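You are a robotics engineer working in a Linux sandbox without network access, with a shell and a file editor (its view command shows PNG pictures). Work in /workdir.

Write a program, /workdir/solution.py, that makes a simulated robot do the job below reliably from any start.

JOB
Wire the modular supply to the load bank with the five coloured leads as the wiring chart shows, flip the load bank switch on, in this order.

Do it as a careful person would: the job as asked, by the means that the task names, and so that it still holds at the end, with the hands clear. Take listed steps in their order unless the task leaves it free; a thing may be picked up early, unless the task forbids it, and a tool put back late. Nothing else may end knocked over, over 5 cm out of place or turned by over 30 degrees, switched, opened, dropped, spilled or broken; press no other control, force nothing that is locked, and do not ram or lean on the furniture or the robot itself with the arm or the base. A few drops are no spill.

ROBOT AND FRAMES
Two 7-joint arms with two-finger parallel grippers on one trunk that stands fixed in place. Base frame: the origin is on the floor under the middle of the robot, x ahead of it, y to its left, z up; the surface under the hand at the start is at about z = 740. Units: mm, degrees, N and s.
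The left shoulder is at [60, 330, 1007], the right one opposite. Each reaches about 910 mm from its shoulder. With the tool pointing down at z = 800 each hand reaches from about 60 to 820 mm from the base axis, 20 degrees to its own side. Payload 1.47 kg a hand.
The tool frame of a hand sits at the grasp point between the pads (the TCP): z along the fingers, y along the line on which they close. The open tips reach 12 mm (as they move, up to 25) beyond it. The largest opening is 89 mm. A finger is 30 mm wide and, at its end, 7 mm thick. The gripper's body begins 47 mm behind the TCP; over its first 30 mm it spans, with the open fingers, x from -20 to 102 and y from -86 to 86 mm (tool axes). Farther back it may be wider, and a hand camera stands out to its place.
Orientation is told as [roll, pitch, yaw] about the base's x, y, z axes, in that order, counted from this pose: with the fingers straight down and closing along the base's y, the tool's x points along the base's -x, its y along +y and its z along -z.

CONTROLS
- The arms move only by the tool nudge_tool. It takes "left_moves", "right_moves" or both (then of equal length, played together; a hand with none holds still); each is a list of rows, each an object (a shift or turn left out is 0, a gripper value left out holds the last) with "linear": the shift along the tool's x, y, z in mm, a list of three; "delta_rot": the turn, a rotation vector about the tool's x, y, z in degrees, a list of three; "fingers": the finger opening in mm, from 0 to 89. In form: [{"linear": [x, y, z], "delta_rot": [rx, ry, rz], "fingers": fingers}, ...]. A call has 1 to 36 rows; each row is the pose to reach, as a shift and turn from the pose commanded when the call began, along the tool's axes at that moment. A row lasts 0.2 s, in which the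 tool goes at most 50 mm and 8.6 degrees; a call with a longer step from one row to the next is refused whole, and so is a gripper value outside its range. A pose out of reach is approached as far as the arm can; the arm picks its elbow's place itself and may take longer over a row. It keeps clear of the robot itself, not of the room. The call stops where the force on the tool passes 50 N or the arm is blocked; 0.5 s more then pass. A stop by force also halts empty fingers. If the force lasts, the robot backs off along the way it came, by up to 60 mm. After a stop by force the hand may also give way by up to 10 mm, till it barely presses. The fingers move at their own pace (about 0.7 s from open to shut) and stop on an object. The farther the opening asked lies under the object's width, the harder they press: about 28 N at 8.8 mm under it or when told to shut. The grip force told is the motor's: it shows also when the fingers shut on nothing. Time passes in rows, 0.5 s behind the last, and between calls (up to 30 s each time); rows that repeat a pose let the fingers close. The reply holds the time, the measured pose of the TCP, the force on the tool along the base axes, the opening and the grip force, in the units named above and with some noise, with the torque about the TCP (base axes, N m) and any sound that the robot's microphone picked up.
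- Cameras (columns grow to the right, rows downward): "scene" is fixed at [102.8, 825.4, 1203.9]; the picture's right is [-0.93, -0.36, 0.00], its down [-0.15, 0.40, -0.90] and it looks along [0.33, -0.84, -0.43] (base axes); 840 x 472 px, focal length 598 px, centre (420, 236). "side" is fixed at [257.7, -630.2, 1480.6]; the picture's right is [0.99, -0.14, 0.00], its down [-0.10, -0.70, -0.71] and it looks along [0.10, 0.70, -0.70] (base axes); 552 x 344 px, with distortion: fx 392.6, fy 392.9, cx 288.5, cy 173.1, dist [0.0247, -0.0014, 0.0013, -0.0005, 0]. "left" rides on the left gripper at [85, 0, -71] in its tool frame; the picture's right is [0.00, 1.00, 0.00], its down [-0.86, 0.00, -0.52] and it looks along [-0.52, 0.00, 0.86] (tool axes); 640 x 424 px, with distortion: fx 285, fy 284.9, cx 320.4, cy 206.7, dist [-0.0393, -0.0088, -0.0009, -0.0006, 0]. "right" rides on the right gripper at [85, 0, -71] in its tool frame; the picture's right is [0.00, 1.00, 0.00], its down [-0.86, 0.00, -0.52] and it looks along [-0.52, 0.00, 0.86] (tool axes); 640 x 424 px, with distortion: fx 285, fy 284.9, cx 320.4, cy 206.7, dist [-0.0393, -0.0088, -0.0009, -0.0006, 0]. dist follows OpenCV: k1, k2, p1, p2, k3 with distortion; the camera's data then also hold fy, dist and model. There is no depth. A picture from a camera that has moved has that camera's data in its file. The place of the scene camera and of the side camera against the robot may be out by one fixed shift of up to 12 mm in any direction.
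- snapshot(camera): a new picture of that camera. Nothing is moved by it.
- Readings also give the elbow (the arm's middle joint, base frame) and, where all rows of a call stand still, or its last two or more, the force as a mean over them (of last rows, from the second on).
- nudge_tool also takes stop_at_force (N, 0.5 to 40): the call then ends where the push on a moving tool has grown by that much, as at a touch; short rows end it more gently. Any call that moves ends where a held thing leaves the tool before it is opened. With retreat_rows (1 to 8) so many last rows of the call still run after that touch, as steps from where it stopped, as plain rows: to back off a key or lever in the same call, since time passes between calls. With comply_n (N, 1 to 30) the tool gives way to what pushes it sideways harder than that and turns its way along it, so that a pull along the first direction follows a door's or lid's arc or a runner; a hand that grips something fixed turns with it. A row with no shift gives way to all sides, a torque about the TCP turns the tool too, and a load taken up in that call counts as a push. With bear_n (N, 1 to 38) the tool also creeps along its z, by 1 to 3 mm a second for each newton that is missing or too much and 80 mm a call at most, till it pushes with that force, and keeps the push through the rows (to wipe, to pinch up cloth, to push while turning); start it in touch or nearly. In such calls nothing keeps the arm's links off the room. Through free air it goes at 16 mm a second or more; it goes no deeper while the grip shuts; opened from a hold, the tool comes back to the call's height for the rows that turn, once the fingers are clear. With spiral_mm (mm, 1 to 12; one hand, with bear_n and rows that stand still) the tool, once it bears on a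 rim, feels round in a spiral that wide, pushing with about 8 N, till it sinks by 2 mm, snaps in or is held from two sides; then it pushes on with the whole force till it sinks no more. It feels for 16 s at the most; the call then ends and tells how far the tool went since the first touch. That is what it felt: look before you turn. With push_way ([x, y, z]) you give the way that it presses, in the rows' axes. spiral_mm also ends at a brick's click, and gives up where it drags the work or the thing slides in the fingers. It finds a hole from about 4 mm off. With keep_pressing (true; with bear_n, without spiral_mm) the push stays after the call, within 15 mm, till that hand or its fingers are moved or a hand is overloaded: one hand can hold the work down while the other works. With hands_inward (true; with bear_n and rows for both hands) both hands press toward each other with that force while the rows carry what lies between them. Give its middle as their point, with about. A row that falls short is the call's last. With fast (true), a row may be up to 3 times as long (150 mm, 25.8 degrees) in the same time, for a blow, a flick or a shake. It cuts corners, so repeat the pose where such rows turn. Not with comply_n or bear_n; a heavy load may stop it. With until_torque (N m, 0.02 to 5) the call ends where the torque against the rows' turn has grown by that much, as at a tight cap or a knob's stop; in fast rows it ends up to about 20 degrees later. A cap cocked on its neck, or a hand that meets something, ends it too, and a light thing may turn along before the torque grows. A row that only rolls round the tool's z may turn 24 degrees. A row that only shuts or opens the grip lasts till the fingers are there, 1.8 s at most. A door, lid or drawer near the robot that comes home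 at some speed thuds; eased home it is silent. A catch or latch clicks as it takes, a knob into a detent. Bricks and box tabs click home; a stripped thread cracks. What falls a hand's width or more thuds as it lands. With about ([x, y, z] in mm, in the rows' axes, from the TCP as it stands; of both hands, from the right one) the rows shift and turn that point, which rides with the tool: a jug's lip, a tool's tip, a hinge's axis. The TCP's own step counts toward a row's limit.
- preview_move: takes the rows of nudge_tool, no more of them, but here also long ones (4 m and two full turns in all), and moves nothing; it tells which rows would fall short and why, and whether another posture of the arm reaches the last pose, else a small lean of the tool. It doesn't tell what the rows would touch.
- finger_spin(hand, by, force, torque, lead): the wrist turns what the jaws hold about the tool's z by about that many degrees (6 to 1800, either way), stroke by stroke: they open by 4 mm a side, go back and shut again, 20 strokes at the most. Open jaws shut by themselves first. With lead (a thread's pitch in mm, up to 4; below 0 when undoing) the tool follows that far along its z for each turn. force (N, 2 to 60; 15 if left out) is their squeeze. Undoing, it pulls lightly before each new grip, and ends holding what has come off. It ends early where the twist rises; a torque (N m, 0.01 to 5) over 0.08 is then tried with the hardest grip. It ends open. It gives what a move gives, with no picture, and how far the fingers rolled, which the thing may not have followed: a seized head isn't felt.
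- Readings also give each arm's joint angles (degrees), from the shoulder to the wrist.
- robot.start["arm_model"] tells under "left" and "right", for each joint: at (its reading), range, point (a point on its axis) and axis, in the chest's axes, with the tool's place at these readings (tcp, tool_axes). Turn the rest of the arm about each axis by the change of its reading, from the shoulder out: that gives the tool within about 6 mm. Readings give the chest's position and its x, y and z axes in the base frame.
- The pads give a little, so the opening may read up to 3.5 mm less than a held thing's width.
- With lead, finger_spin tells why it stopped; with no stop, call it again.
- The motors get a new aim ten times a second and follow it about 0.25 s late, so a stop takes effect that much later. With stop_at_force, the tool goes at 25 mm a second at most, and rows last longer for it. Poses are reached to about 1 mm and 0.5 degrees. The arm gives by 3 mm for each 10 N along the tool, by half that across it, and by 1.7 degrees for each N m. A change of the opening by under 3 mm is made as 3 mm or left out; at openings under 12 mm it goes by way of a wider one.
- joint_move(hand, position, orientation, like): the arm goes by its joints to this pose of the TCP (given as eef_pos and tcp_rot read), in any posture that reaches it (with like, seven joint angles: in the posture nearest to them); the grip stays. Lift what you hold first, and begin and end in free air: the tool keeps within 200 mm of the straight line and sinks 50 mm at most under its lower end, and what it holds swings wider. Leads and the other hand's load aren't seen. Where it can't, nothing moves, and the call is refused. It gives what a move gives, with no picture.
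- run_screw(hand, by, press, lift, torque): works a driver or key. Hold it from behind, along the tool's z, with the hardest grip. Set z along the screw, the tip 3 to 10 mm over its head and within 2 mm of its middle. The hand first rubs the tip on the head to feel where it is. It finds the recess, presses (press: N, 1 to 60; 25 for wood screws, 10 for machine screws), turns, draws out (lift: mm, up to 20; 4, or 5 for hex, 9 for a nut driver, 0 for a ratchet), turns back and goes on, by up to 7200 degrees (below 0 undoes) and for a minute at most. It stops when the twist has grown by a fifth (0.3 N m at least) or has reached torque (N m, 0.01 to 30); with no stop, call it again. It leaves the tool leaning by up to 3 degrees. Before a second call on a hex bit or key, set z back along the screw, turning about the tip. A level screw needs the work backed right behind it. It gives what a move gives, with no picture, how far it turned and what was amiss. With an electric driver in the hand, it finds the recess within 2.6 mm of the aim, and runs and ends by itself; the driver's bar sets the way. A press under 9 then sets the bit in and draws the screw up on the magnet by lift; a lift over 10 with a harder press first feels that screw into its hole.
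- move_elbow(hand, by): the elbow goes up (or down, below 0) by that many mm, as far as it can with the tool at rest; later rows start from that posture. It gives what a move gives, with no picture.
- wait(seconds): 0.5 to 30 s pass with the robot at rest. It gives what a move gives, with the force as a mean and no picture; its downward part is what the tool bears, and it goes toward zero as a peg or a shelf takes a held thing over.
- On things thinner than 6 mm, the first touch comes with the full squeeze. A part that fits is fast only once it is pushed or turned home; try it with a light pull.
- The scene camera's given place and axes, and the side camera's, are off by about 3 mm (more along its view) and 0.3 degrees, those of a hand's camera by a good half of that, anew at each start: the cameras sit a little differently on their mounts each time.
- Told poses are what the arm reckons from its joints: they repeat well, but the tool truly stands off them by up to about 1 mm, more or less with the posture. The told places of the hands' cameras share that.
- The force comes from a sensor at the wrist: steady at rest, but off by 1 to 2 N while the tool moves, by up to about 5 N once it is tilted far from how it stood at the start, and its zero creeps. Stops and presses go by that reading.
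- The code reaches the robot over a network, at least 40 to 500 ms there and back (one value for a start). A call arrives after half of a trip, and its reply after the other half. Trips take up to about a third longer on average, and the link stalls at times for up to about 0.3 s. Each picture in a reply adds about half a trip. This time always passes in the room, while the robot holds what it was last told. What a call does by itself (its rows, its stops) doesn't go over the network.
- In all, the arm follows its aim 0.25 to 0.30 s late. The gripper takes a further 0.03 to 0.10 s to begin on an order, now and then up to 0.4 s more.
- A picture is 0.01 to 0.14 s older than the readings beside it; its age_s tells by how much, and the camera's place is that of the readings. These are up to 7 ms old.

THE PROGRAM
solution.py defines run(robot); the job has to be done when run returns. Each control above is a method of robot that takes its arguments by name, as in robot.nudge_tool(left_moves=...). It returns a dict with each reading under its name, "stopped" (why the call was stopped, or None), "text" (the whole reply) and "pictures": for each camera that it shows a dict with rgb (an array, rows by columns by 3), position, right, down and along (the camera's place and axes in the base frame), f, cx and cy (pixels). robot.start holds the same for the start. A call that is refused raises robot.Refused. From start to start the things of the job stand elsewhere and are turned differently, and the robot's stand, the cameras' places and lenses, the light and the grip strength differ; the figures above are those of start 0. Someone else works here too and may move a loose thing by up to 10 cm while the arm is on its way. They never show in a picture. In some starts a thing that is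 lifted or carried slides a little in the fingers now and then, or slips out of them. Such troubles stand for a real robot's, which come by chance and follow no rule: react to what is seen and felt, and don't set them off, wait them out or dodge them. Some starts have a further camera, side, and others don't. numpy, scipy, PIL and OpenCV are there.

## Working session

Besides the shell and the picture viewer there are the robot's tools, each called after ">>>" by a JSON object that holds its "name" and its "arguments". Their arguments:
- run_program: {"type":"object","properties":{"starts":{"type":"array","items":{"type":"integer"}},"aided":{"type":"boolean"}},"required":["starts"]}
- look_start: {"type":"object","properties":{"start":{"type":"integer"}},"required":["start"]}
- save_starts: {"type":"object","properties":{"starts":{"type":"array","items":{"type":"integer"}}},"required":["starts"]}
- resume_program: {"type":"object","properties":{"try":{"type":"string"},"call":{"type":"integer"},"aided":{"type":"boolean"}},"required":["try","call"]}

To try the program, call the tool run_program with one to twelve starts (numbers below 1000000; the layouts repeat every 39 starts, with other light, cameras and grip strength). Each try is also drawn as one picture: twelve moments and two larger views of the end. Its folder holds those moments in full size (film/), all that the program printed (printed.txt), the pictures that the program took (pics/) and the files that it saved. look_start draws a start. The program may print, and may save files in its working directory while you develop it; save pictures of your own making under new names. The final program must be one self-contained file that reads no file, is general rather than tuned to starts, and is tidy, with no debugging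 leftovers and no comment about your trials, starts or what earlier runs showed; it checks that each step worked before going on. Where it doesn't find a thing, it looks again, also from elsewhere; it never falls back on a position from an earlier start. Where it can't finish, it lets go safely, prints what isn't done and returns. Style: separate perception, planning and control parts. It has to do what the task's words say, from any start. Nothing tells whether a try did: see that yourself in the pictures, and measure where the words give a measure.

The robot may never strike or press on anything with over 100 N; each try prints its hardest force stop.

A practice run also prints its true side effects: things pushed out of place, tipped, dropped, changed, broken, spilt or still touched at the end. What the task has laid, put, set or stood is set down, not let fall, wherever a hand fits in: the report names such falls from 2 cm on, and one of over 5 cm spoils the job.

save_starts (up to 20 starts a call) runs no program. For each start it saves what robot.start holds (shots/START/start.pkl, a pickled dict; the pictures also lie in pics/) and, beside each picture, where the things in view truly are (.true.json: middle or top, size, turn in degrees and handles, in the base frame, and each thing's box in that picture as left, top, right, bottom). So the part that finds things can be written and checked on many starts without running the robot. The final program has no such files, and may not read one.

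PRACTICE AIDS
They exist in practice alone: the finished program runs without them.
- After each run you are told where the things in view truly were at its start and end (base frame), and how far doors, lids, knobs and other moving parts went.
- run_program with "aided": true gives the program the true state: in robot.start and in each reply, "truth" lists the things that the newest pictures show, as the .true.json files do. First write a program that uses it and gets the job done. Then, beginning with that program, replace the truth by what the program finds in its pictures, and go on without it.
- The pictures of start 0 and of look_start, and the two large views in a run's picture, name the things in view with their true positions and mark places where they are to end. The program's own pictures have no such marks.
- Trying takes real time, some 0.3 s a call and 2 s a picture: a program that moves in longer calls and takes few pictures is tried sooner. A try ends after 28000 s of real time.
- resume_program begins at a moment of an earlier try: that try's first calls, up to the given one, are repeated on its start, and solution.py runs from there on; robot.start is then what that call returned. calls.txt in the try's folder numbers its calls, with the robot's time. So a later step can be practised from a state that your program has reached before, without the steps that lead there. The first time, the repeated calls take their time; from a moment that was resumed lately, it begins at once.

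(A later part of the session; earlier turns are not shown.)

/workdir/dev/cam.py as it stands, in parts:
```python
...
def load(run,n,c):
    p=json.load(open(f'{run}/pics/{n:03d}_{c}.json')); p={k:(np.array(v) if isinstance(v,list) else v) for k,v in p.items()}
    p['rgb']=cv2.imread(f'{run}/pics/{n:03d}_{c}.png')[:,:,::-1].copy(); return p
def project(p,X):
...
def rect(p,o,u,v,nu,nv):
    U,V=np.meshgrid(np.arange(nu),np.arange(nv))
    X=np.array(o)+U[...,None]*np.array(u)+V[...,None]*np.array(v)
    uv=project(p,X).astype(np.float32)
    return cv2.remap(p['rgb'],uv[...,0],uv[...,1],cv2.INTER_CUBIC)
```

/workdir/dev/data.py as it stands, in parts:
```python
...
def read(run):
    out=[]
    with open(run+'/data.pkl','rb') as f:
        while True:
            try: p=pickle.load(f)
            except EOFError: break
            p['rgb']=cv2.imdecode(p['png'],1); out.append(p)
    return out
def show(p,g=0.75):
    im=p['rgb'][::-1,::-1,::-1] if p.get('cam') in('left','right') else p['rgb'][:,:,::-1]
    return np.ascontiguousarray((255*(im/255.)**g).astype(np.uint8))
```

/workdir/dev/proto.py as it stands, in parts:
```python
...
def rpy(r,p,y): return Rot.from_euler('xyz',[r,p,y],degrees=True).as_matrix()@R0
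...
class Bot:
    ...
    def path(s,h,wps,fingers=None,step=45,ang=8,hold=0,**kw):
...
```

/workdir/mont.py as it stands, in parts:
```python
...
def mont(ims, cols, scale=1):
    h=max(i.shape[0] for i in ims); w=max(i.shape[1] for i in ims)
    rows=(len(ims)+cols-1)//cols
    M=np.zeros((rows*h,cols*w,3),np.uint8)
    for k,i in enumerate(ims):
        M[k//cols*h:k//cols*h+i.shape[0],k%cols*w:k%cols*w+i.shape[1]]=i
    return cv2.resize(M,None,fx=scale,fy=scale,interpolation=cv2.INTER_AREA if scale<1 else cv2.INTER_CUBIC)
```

View /workdir/v/a.png

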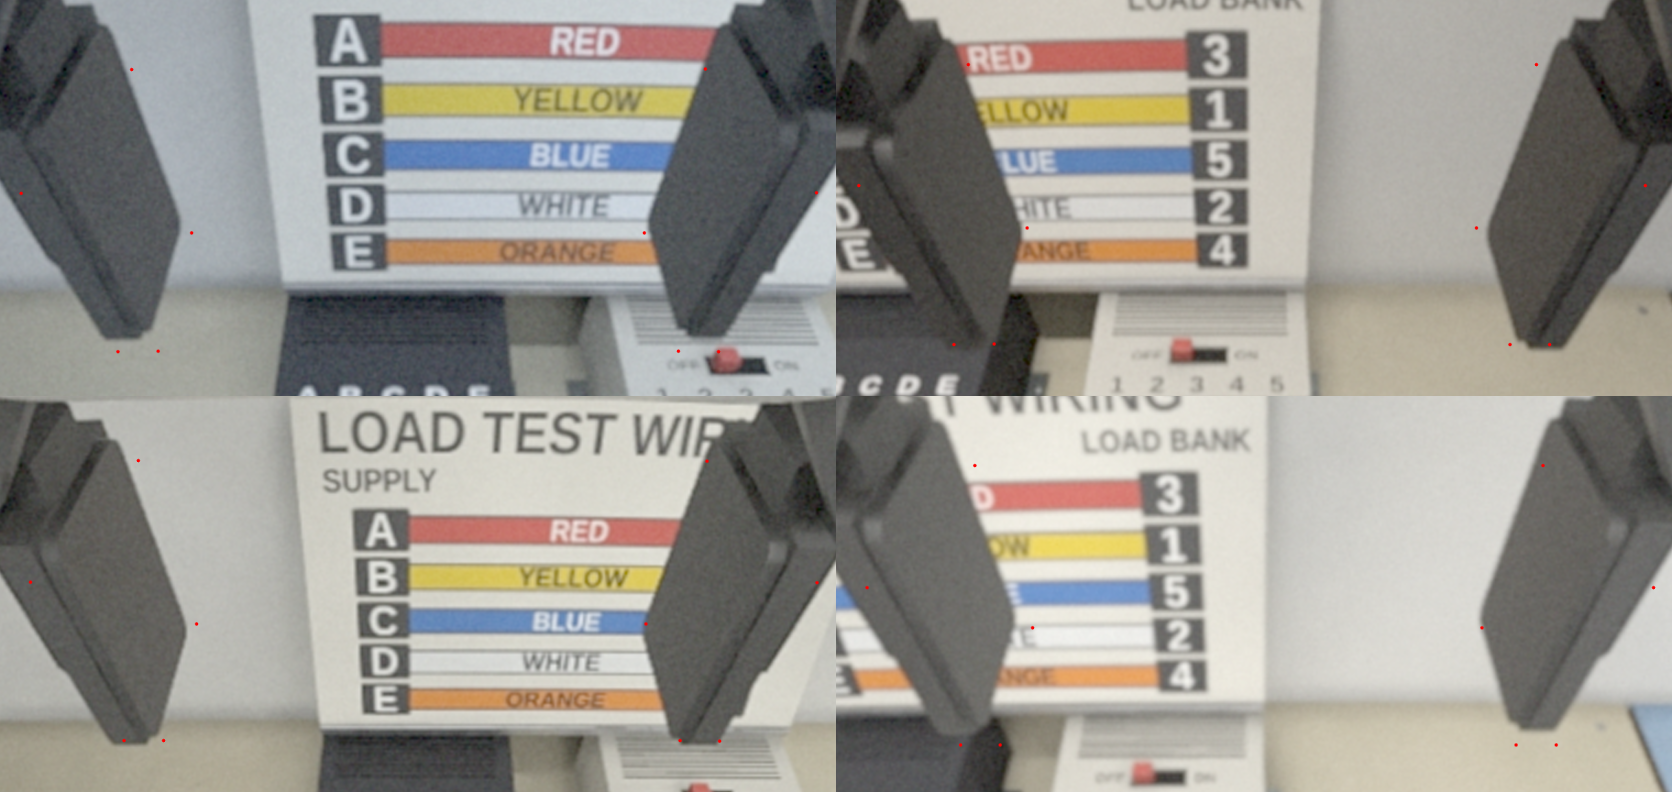

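```bash
cd /workdir && ls runs/006_start0/pics runs/006_start0 | head -50; cut -c1-170 runs/006_start0/printed.txt | head -20; cat > t1.py <<'E'
import sys; sys.path.insert(0,'dev')
import cv2, numpy as np, json, pickle
from cam import *; from data import *; from mont import *
D=read('runs/007_start0')
im=cv2.resize(show(D[0]),None,fx=2.4,fy=2.4,interpolation=cv2.INTER_CUBIC)
cv2.imwrite('v/a.png',im)
E
python3 t1.py
```

```text
runs/006_start0:
1_right.pkl
2_right.pkl
3_right.pkl
4_right.pkl
5_right.pkl
calls.txt
film
film.png
pics
printed.txt
solution.py

runs/006_start0/pics:
000_left.json
000_left.png
000_right.json
000_right.png
000_scene.json
000_scene.png
000_side.json
000_side.png
005_right.json
005_right.png
007_right.json
007_right.png
010_right.json
010_right.png
012_right.json
012_right.png
017_right.json
017_right.png
021_right.json
021_right.png
023_right.json
023_right.png
026_right.json
026_right.png
028_right.json
028_right.png
go left [330 130 950] [0. 0. 0.] -> [329.7, 129.7, 949.4] [0.1, 0.0, 0.1] F [0.0, -0.1, -0.4] w 29.9 0.1 t 1.7 None []
go right [ 350 -130 1090] [  0. -30.  40.] -> [349.1, -129.2, 1089.6] [0.0, -29.9, 39.9] F [0.0, 0.5, 0.0] w 88.9 0.1 t 3.8 None []
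go right [ 340  -80 1060] [ -0. -50.  75.] -> [339.6, -79.9, 1059.5] [0.2, -50.2, 74.8] F [0.2, 0.2, -0.1] w 88.9 0.1 t 5.9 None []
go left [330 130 950] [ 0.  0. 90.] -> [330.6, 129.8, 949.6] [0.1, 0.0, 90.0] F [0.1, 0.5, -0.2] w 29.9 0.0 t 9.4 None []
go left [330 130 950] [ 0.  0. 90.] -> [330.6, 129.7, 949.7] [0.1, 0.0, 89.9] F [0.0, 0.6, -0.1] w 0.0 22.9 t 11.4 None []
go left [330 130 950] [ 0.  0. 90.] -> [330.6, 129.7, 949.7] [0.1, 0.0, 89.9] F [0.0, 0.5, -0.1] w 88.9 0.1 t 13.8 None []
go left [ 330  250 1050] [0. 0. 0.] -> [330.1, 250.0, 1049.6] [0.1, 0.0, -0.3] F [0.1, 0.1, -0.2] w 88.9 0.1 t 17.1 None []
go right [ 440 -125  900] [0. 0. 0.] -> [440.2, -125.3, 900.3] [0.0, 0.1, -0.2] F [0.2, 0.2, -0.2] w 0.0 22.4 t 20.2 None []
go right [ 459 -125  790] [0. 0. 0.] -> [458.4, -124.6, 789.9] [0.0, -0.1, -0.1] F [0.0, 0.0, 0.1] w 0.0 22.1 t 21.7 None []
go right [ 459 -125  770] [0. 0. 0.] -> [458.6, -125.0, 777.9] [0.0, -0.1, -0.1] F [0.0, 0.1, -0.1] w 0.0 22.2 t 24.3 stopped in row 8 (right hand): the force on the tool
go right [ 458.6 -125.   776.9] [-0.  -0.1 -0.1] -> [458.6, -125.0, 777.9] [0.0, -0.1, -0.1] F [-0.5, -0.9, 2.9] w 0.0 21.6 t 25.6 None []
[([478.0, 341.0, 747.0], -2.0, 90, [740.0, 754.0]), ([459.0, -126.0, 747.0], 178.0, 90, [740.0, 754.0])]
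go right [ 428.6 -125.   776.9] [-0.  -0.1 -0.1] -> [428.4, -125.1, 776.6] [0.0, -0.1, -0.1] F [-0.3, 0.0, 0.1] w 0.0 22.3 t 28.0 None []
[([478.0, 341.0, 747.0], -2.0, 90, [740.0, 754.0]), ([455.0, -125.0, 747.0], 176.0, 90, [740.0, 754.0])]
go right [ 398.6 -125.   776.9] [-0.  -0.1 -0.1] -> [398.9, -125.3, 776.8] [0.0, -0.1, -0.1] F [-0.2, 0.3, 0.0] w 0.0 22.6 t 30.3 None []
[([478.0, 341.0, 747.0], -2.0, 90, [740.0, 754.0]), ([455.0, -125.0, 747.0], 176.0, 90, [740.0, 754.0])]
go right [ 398.6 -125.   836.9] [-0.  -0.1 -0.1] -> [398.6, -125.4, 837.5] [0.1, -0.2, -0.1] F [0.5, 0.2, 0.3] w 40.0 0.1 t 31.7 None []
[([478.0, 341.0, 747.0], -2.0, 90, [740.0, 754.0]), ([455.0, -125.0, 747.0], 176.0, 90, [740.0, 754.0])]
```

View /workdir/v/a.png

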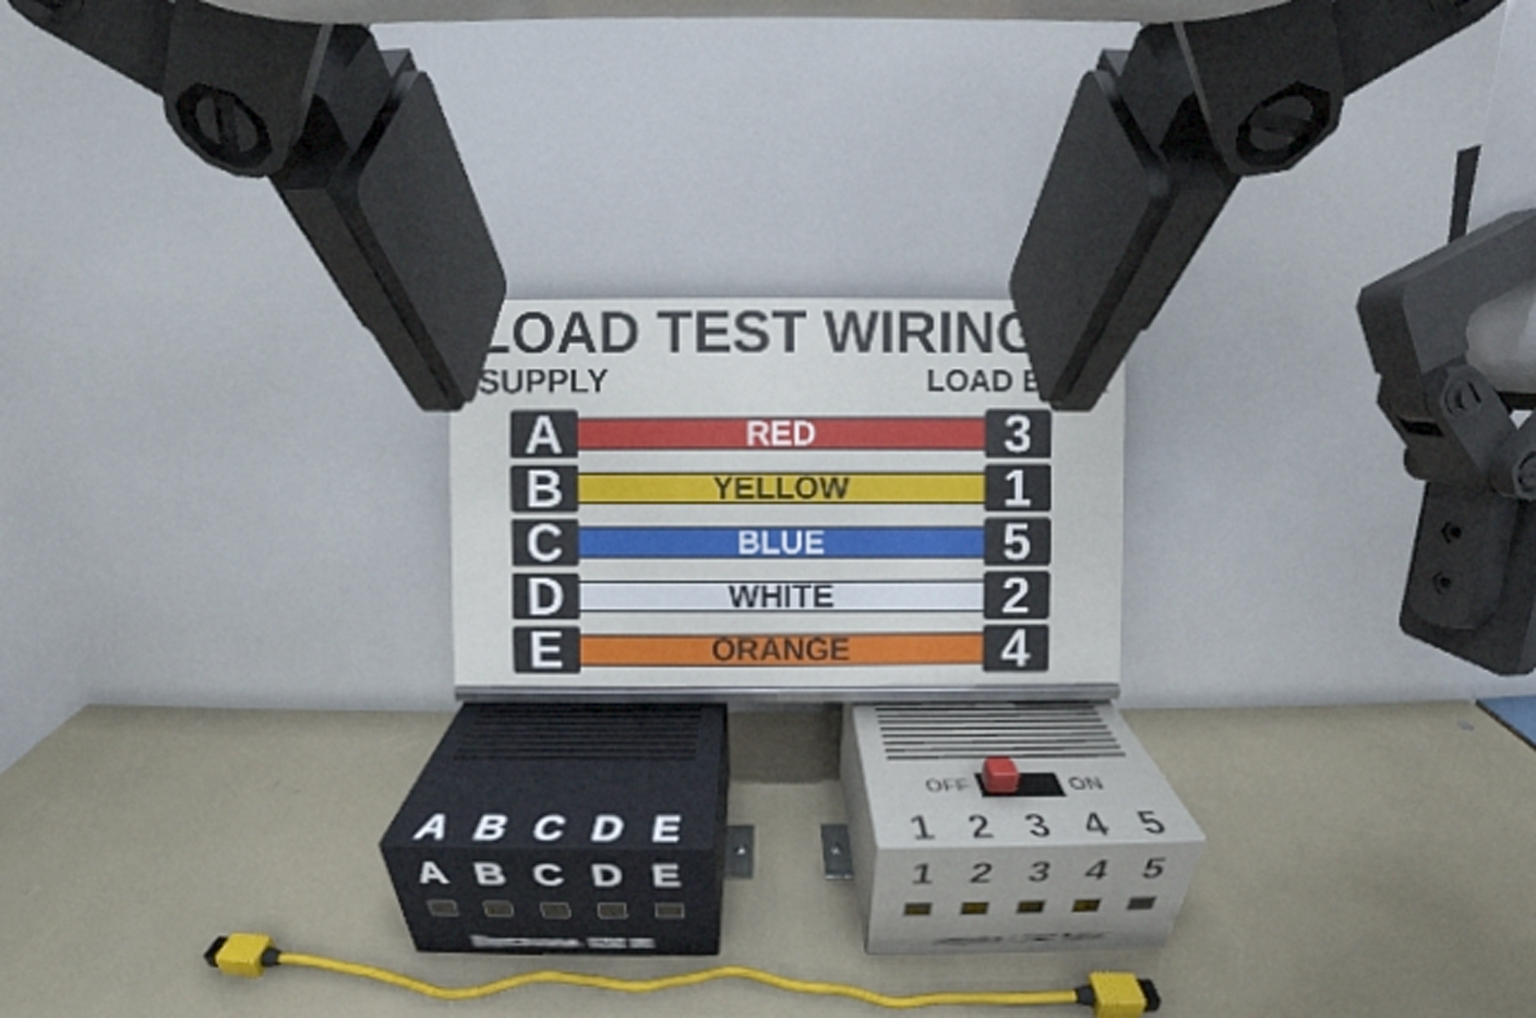

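```bash
cd /workdir && cat > t1.py <<'E'
import sys; sys.path.insert(0,'dev')
import cv2, numpy as np, json, pickle
from cam import *; from data import *; from mont import *
from scipy.optimize import minimize
ims=[]
for run,s in(('007_start0',0),('007_start9',9)):
    D=read('runs/'+run); a=D[0]; b=load(f'shots/{s}',0,'left'); c=load(f'shots/{s}',0,'right')
    sw=np.array([t for t in json.load(open(f'shots/{s}/pics/000_scene.true.json'))['things'] if 'switch' in t['name']][0]['centre'])
    O=np.array([sw[0]-40,sw[1]+113,740])
    def R(p,x0,t,k=2):
        up=np.array([np.sin(np.radians(t)),0,np.cos(np.radians(t))])
        return rect(p,O+[x0,250,100]+up*300,[0,-k,0],-up*k,int(500/k),int(320/k))
    best=[]
    for x0 in range(70,150,2):
        for t in range(10,50,2):
            A=R(a,x0,t).mean(2)[55:145,40:210]
            sc=sum(np.corrcoef(A.ravel(),R(q,x0,t).mean(2)[55:145,40:210].ravel())[0,1] for q in(b,c)); best.append((sc,x0,t))
    best.sort(reverse=True); print(best[:4])
    ims.append(R(a,*best[0][1:],0.5)[:,:,::-1])
    ims.append(rect(a,O+[200,250,86],[0,-.5,0],[-.5,0,0],1000,440)[:,:,::-1])
cv2.imwrite('v/a.png',mont(ims,2,.8))
E
python3 t1.py
```

```text
[(np.float64(0.8812380819546954), 108, 22), (np.float64(0.8640626436899639), 104, 24), (np.float64(0.84967610561628), 106, 22), (np.float64(0.8339972145210095), 102, 24)]
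[(np.float64(0.8616566682932669), 104, 24), (np.float64(0.8572747882855627), 106, 22), (np.float64(0.8572433583019414), 108, 22), (np.float64(0.8529869952661957), 102, 24)]
```

View /workdir/v/a.png

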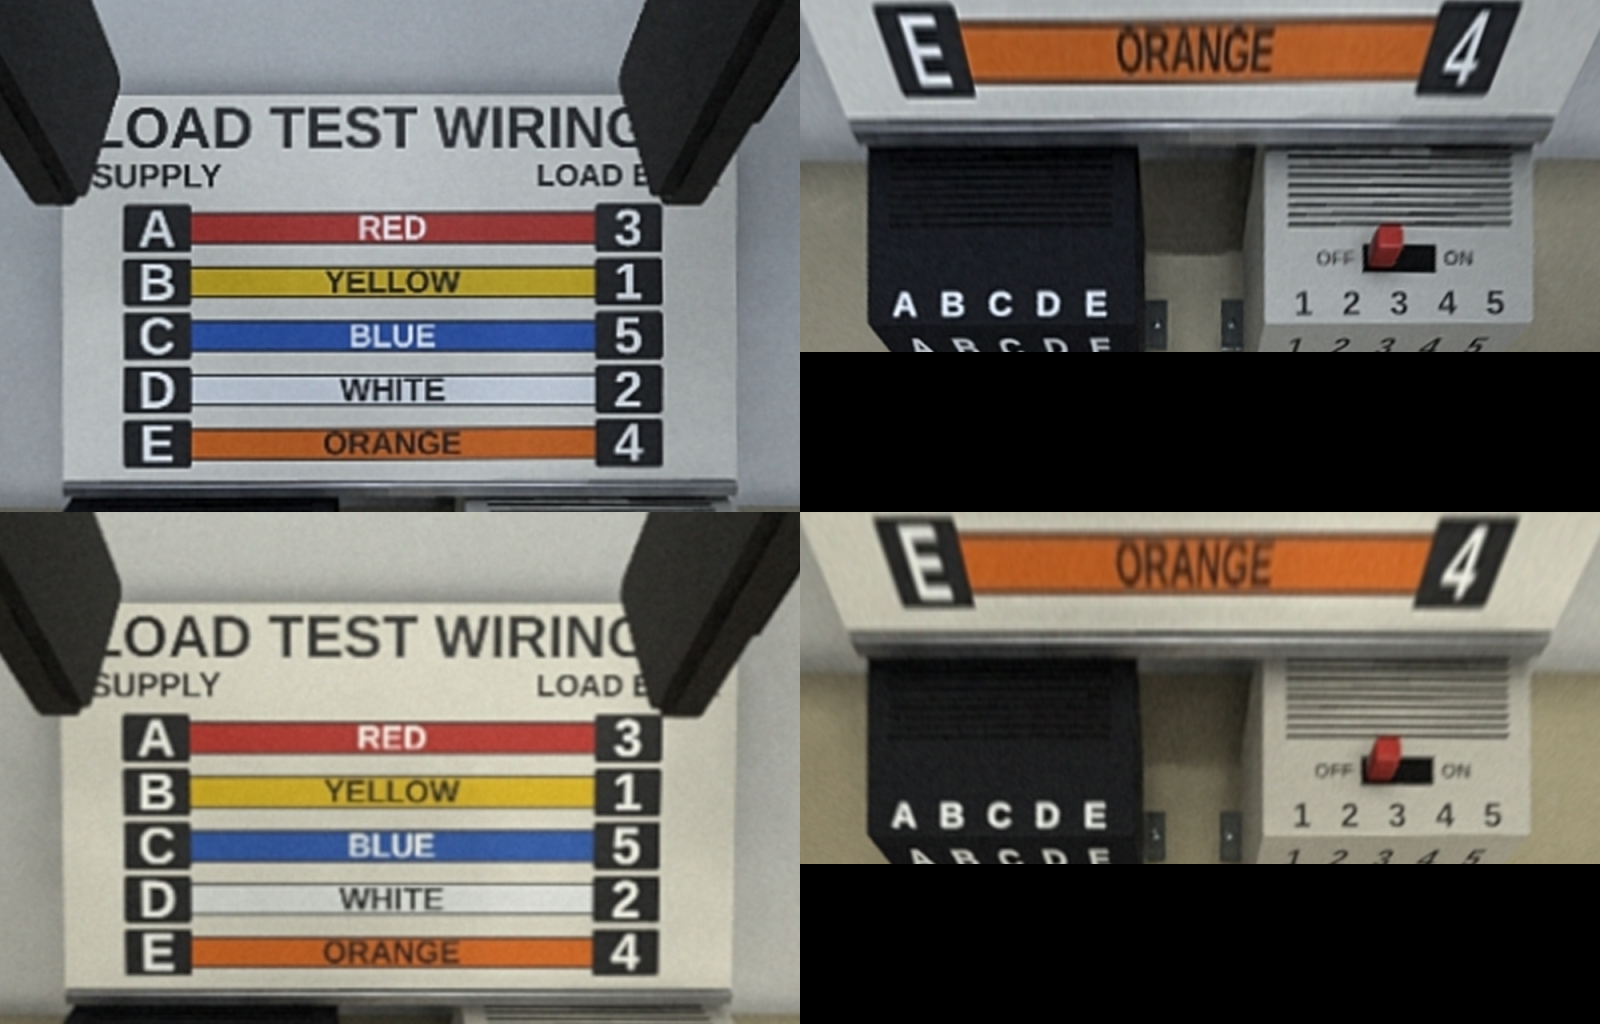

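```bash
cd /workdir && cat > t1.py <<'E'
import sys; sys.path.insert(0,'dev')
import cv2, numpy as np, json, pickle
from cam import *; from data import *; from mont import *
from proto import rpy
from scipy.ndimage import map_coordinates, gaussian_filter1d
from scipy.optimize import least_squares
np.set_printoptions(precision=2,suppress=True,linewidth=200)
P=[]
for s in range(40):
    S=pickle.load(open(f'shots/{s}/start.pkl','rb'))
    for c in('left','right'):
        p={k:(np.array(v) if isinstance(v,list) else v) for k,v in S['pictures'][c].items()}
        t=np.array(S[c+'_eef_pos']); R=rpy(*S[c+'_tcp_rot'])
        p['position']=R.T@(p['position']-t)
        for k in('right','down','along'): p[k]=R.T@p[k]
        p['g']=cv2.GaussianBlur(p['rgb'].astype(np.float32).mean(2),(0,0),.8); P.append(p)
print(np.mean([p['position'] for p in P],0),np.std([p['position'] for p in P],0),np.std([p['along'] for p in P],0)*57)
# edges in order round the finger
E=np.array([[[-15,45.5,-12],[-15,45.5,9]],[[-11,45.5,12],[10,45.5,12]],[[15,47.5,12],[15,51,12]],[[15,52.5,10],[15,52.5,5]]],float)
N=[10,8,4,4]
def pts(E):
    X=[];T=[];I=[]
    for sg in(1,-1):
        for k,(a,b) in enumerate(E):
            for t in np.linspace(0,1,N[k]): X.append((a+(b-a)*t)*[1,sg,1]); T.append((b-a)*[sg,1,sg]); I.append((k,t,sg))
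    return np.array(X),np.array(T),np.array(I)
def fit(p,E):
    X,T,I=pts(E); d=np.zeros(3)
    for reach in(12,4,2.5):
        uv=project(p,X+d); t=project(p,X+d+T*.01)-uv; t/=np.linalg.norm(t,axis=1,keepdims=True); n=np.c_[-t[:,1],t[:,0]]
        cen=project(p,np.c_[0*I[:,2],48*I[:,2],0*I[:,2]]+d); n*=np.sign(((uv-cen)*n).sum(1))[:,None]
        s=np.arange(-reach,reach+.01,.1); q=uv[:,None]+s[None,:,None]*n[:,None]
        prof=map_coordinates(p['g'],[q[...,1],q[...,0]],order=3); g=np.gradient(prof,axis=1)*10
        g=g*(np.roll(prof,15,1)<70)
        o=s[g.argmax(1)]; w=np.clip(g.max(1)/15,0,1)
        r=least_squares(lambda e:w*(((project(p,X+e)-uv)*n).sum(1)-o),d,loss='cauchy',f_scale=.4); d=r.x
    return d,o-((project(p,X+d)-uv)*n).sum(1),w,I
for it in range(6):
    F=[fit(p,E) for p in P]; d=np.array([f[0] for f in F]); res=np.array([f[1] for f in F]); I=F[0][3]
    print('mean',d.mean(0),'sd',d.std(0),'res',np.median(abs(res)))
    m=np.median(res,0)
    for k in range(4):
        sel=I[:,0]==k; c=np.polyfit(I[sel,1],m[sel],1); 
        if it==5: print(k,m[sel])
        ax,sgn=[(1,-1),(1,-1),(2,1),(1,1)][k]
        E[k,0,ax]+=sgn*c[1]*.4; E[k,1,ax]+=sgn*(c[0]+c[1])*.4
    E[:,:,0]+=d.mean(0)[0]; E[:,:,2]+=d.mean(0)[2]
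print(E.reshape(4,6))
true=np.array([p['position'] for p in P])-d
print('true cam',true.mean(0),true.std(0)); print(d[[0,1,18,19]])
E
python3 t1.py
```

```text
[ 85.05  -0.05 -70.69] [0.53 0.59 0.25] [0.05 0.06 0.03]
mean [-1.49 -0.42  0.76] sd [1.44 1.15 1.81] res 0.17248502619766481
mean [ 0.02 -0.41 -0.  ] sd [1.44 1.15 1.81] res 0.11405894072423708
mean [ 0.01 -0.41  0.  ] sd [1.44 1.15 1.81] res 0.1102391703895356
mean [ 0.   -0.41  0.01] sd [1.44 1.15 1.81] res 0.10956598909248716
mean [ 0.   -0.41  0.01] sd [1.44 1.15 1.81] res 0.11068579360134367
mean [ 0.   -0.41  0.01] sd [1.44 1.15 1.81] res 0.10920238757755375
0 [-0.09 -0.01  0.01  0.02  0.09  0.01 -0.   -0.   -0.   -0.01  0.01  0.   -0.   -0.   -0.01 -0.01  0.    0.    0.    0.  ]
1 [-0.04  0.01  0.01  0.01  0.01  0.01  0.01  0.    0.    0.   -0.   -0.01 -0.01 -0.09 -0.01 -0.  ]
2 [-0.1  -0.09 -0.08 -0.11  0.01  0.05  0.08  0.01]
3 [ 0.01  0.   -0.    0.01  0.   -0.   -0.   -0.08]
[[-16.45  45.43 -11.23 -16.45  45.47   9.77]
 [-12.45  45.52  12.77   8.55  45.49  12.77]
 [ 13.55  47.5   12.63  13.55  51.    12.72]
 [ 13.55  53.28  10.77  13.55  53.29   5.77]]
true cam [ 85.04   0.36 -70.7 ] [1.43 0.92 1.81]
[[ 0.79  0.45  0.16]
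 [ 0.84 -0.52  2.08]
 [ 0.83  1.27  1.29]
 [-0.28  1.89 -2.16]]
```

```bash
mkdir -p /workdir/src && cd /workdir && cat > t1.py <<'E'
import sys; sys.path.insert(0,'dev')
import cv2, numpy as np, json, pickle
from cam import *; from data import *; from mont import *
np.set_printoptions(precision=3,suppress=True,linewidth=200)
ims=[]
for run,idx in(('007_start0',[5,14,60,76]),('007_start9',[6,40,55,70])):
    D=read('runs/'+run)
    for c in('left','right'):
        out=[]
        for p in D:
            if p['cam']!=c or p['tag'] not in('over','top','pre','grip'): continue
            L=np.log(cv2.GaussianBlur(p['rgb'].astype(np.float32),(0,0),.8)+4)[:240]
            u=L[...,0]-L[...,1]; v=L[...,2]-L[...,1]; m=(v<-.08)&(v>-.35)&(abs(u-.05)<.12)
            out.append((np.median(u[m]),np.median(v[m]),np.exp(np.median(L[...,1][m]))))
        out=np.array(out); print(run,c,out.mean(0),out.std(0),out.min(0),out.max(0))
        for i in idx:
            p=D[i]
            if p['cam']!=c: continue
            L=np.log(cv2.GaussianBlur(p['rgb'].astype(np.float32),(0,0),.8)+4)
            u=L[...,0]-L[...,1]-out[:,0].mean(); v=L[...,2]-L[...,1]-out[:,1].mean()
            w=(-.4*u+.92*v)
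            ims+=[show(p),cv2.applyColorMap(np.clip(w*600+100,0,255).astype(np.uint8)[::-1,::-1].copy(),cv2.COLORMAP_TURBO)]
cv2.imwrite('v/a.png',mont(ims,4,.62))
E
python3 t1.py
```

```text
007_start0 left [  0.008  -0.107 127.74 ] [0.001 0.002 9.619] [  0.007  -0.11  116.168] [  0.01   -0.102 154.192]
007_start0 right [  0.026  -0.121 117.506] [0.001 0.002 4.479] [  0.024  -0.123 104.816] [  0.028  -0.114 125.547]
007_start9 left [  0.055  -0.223 132.499] [0.001 0.003 9.686] [  0.052  -0.229 112.842] [  0.058  -0.214 146.354]
007_start9 right [  0.065  -0.207 158.958] [ 0.001  0.004 17.392] [  0.062  -0.214 108.787] [  0.068  -0.194 184.801]
```

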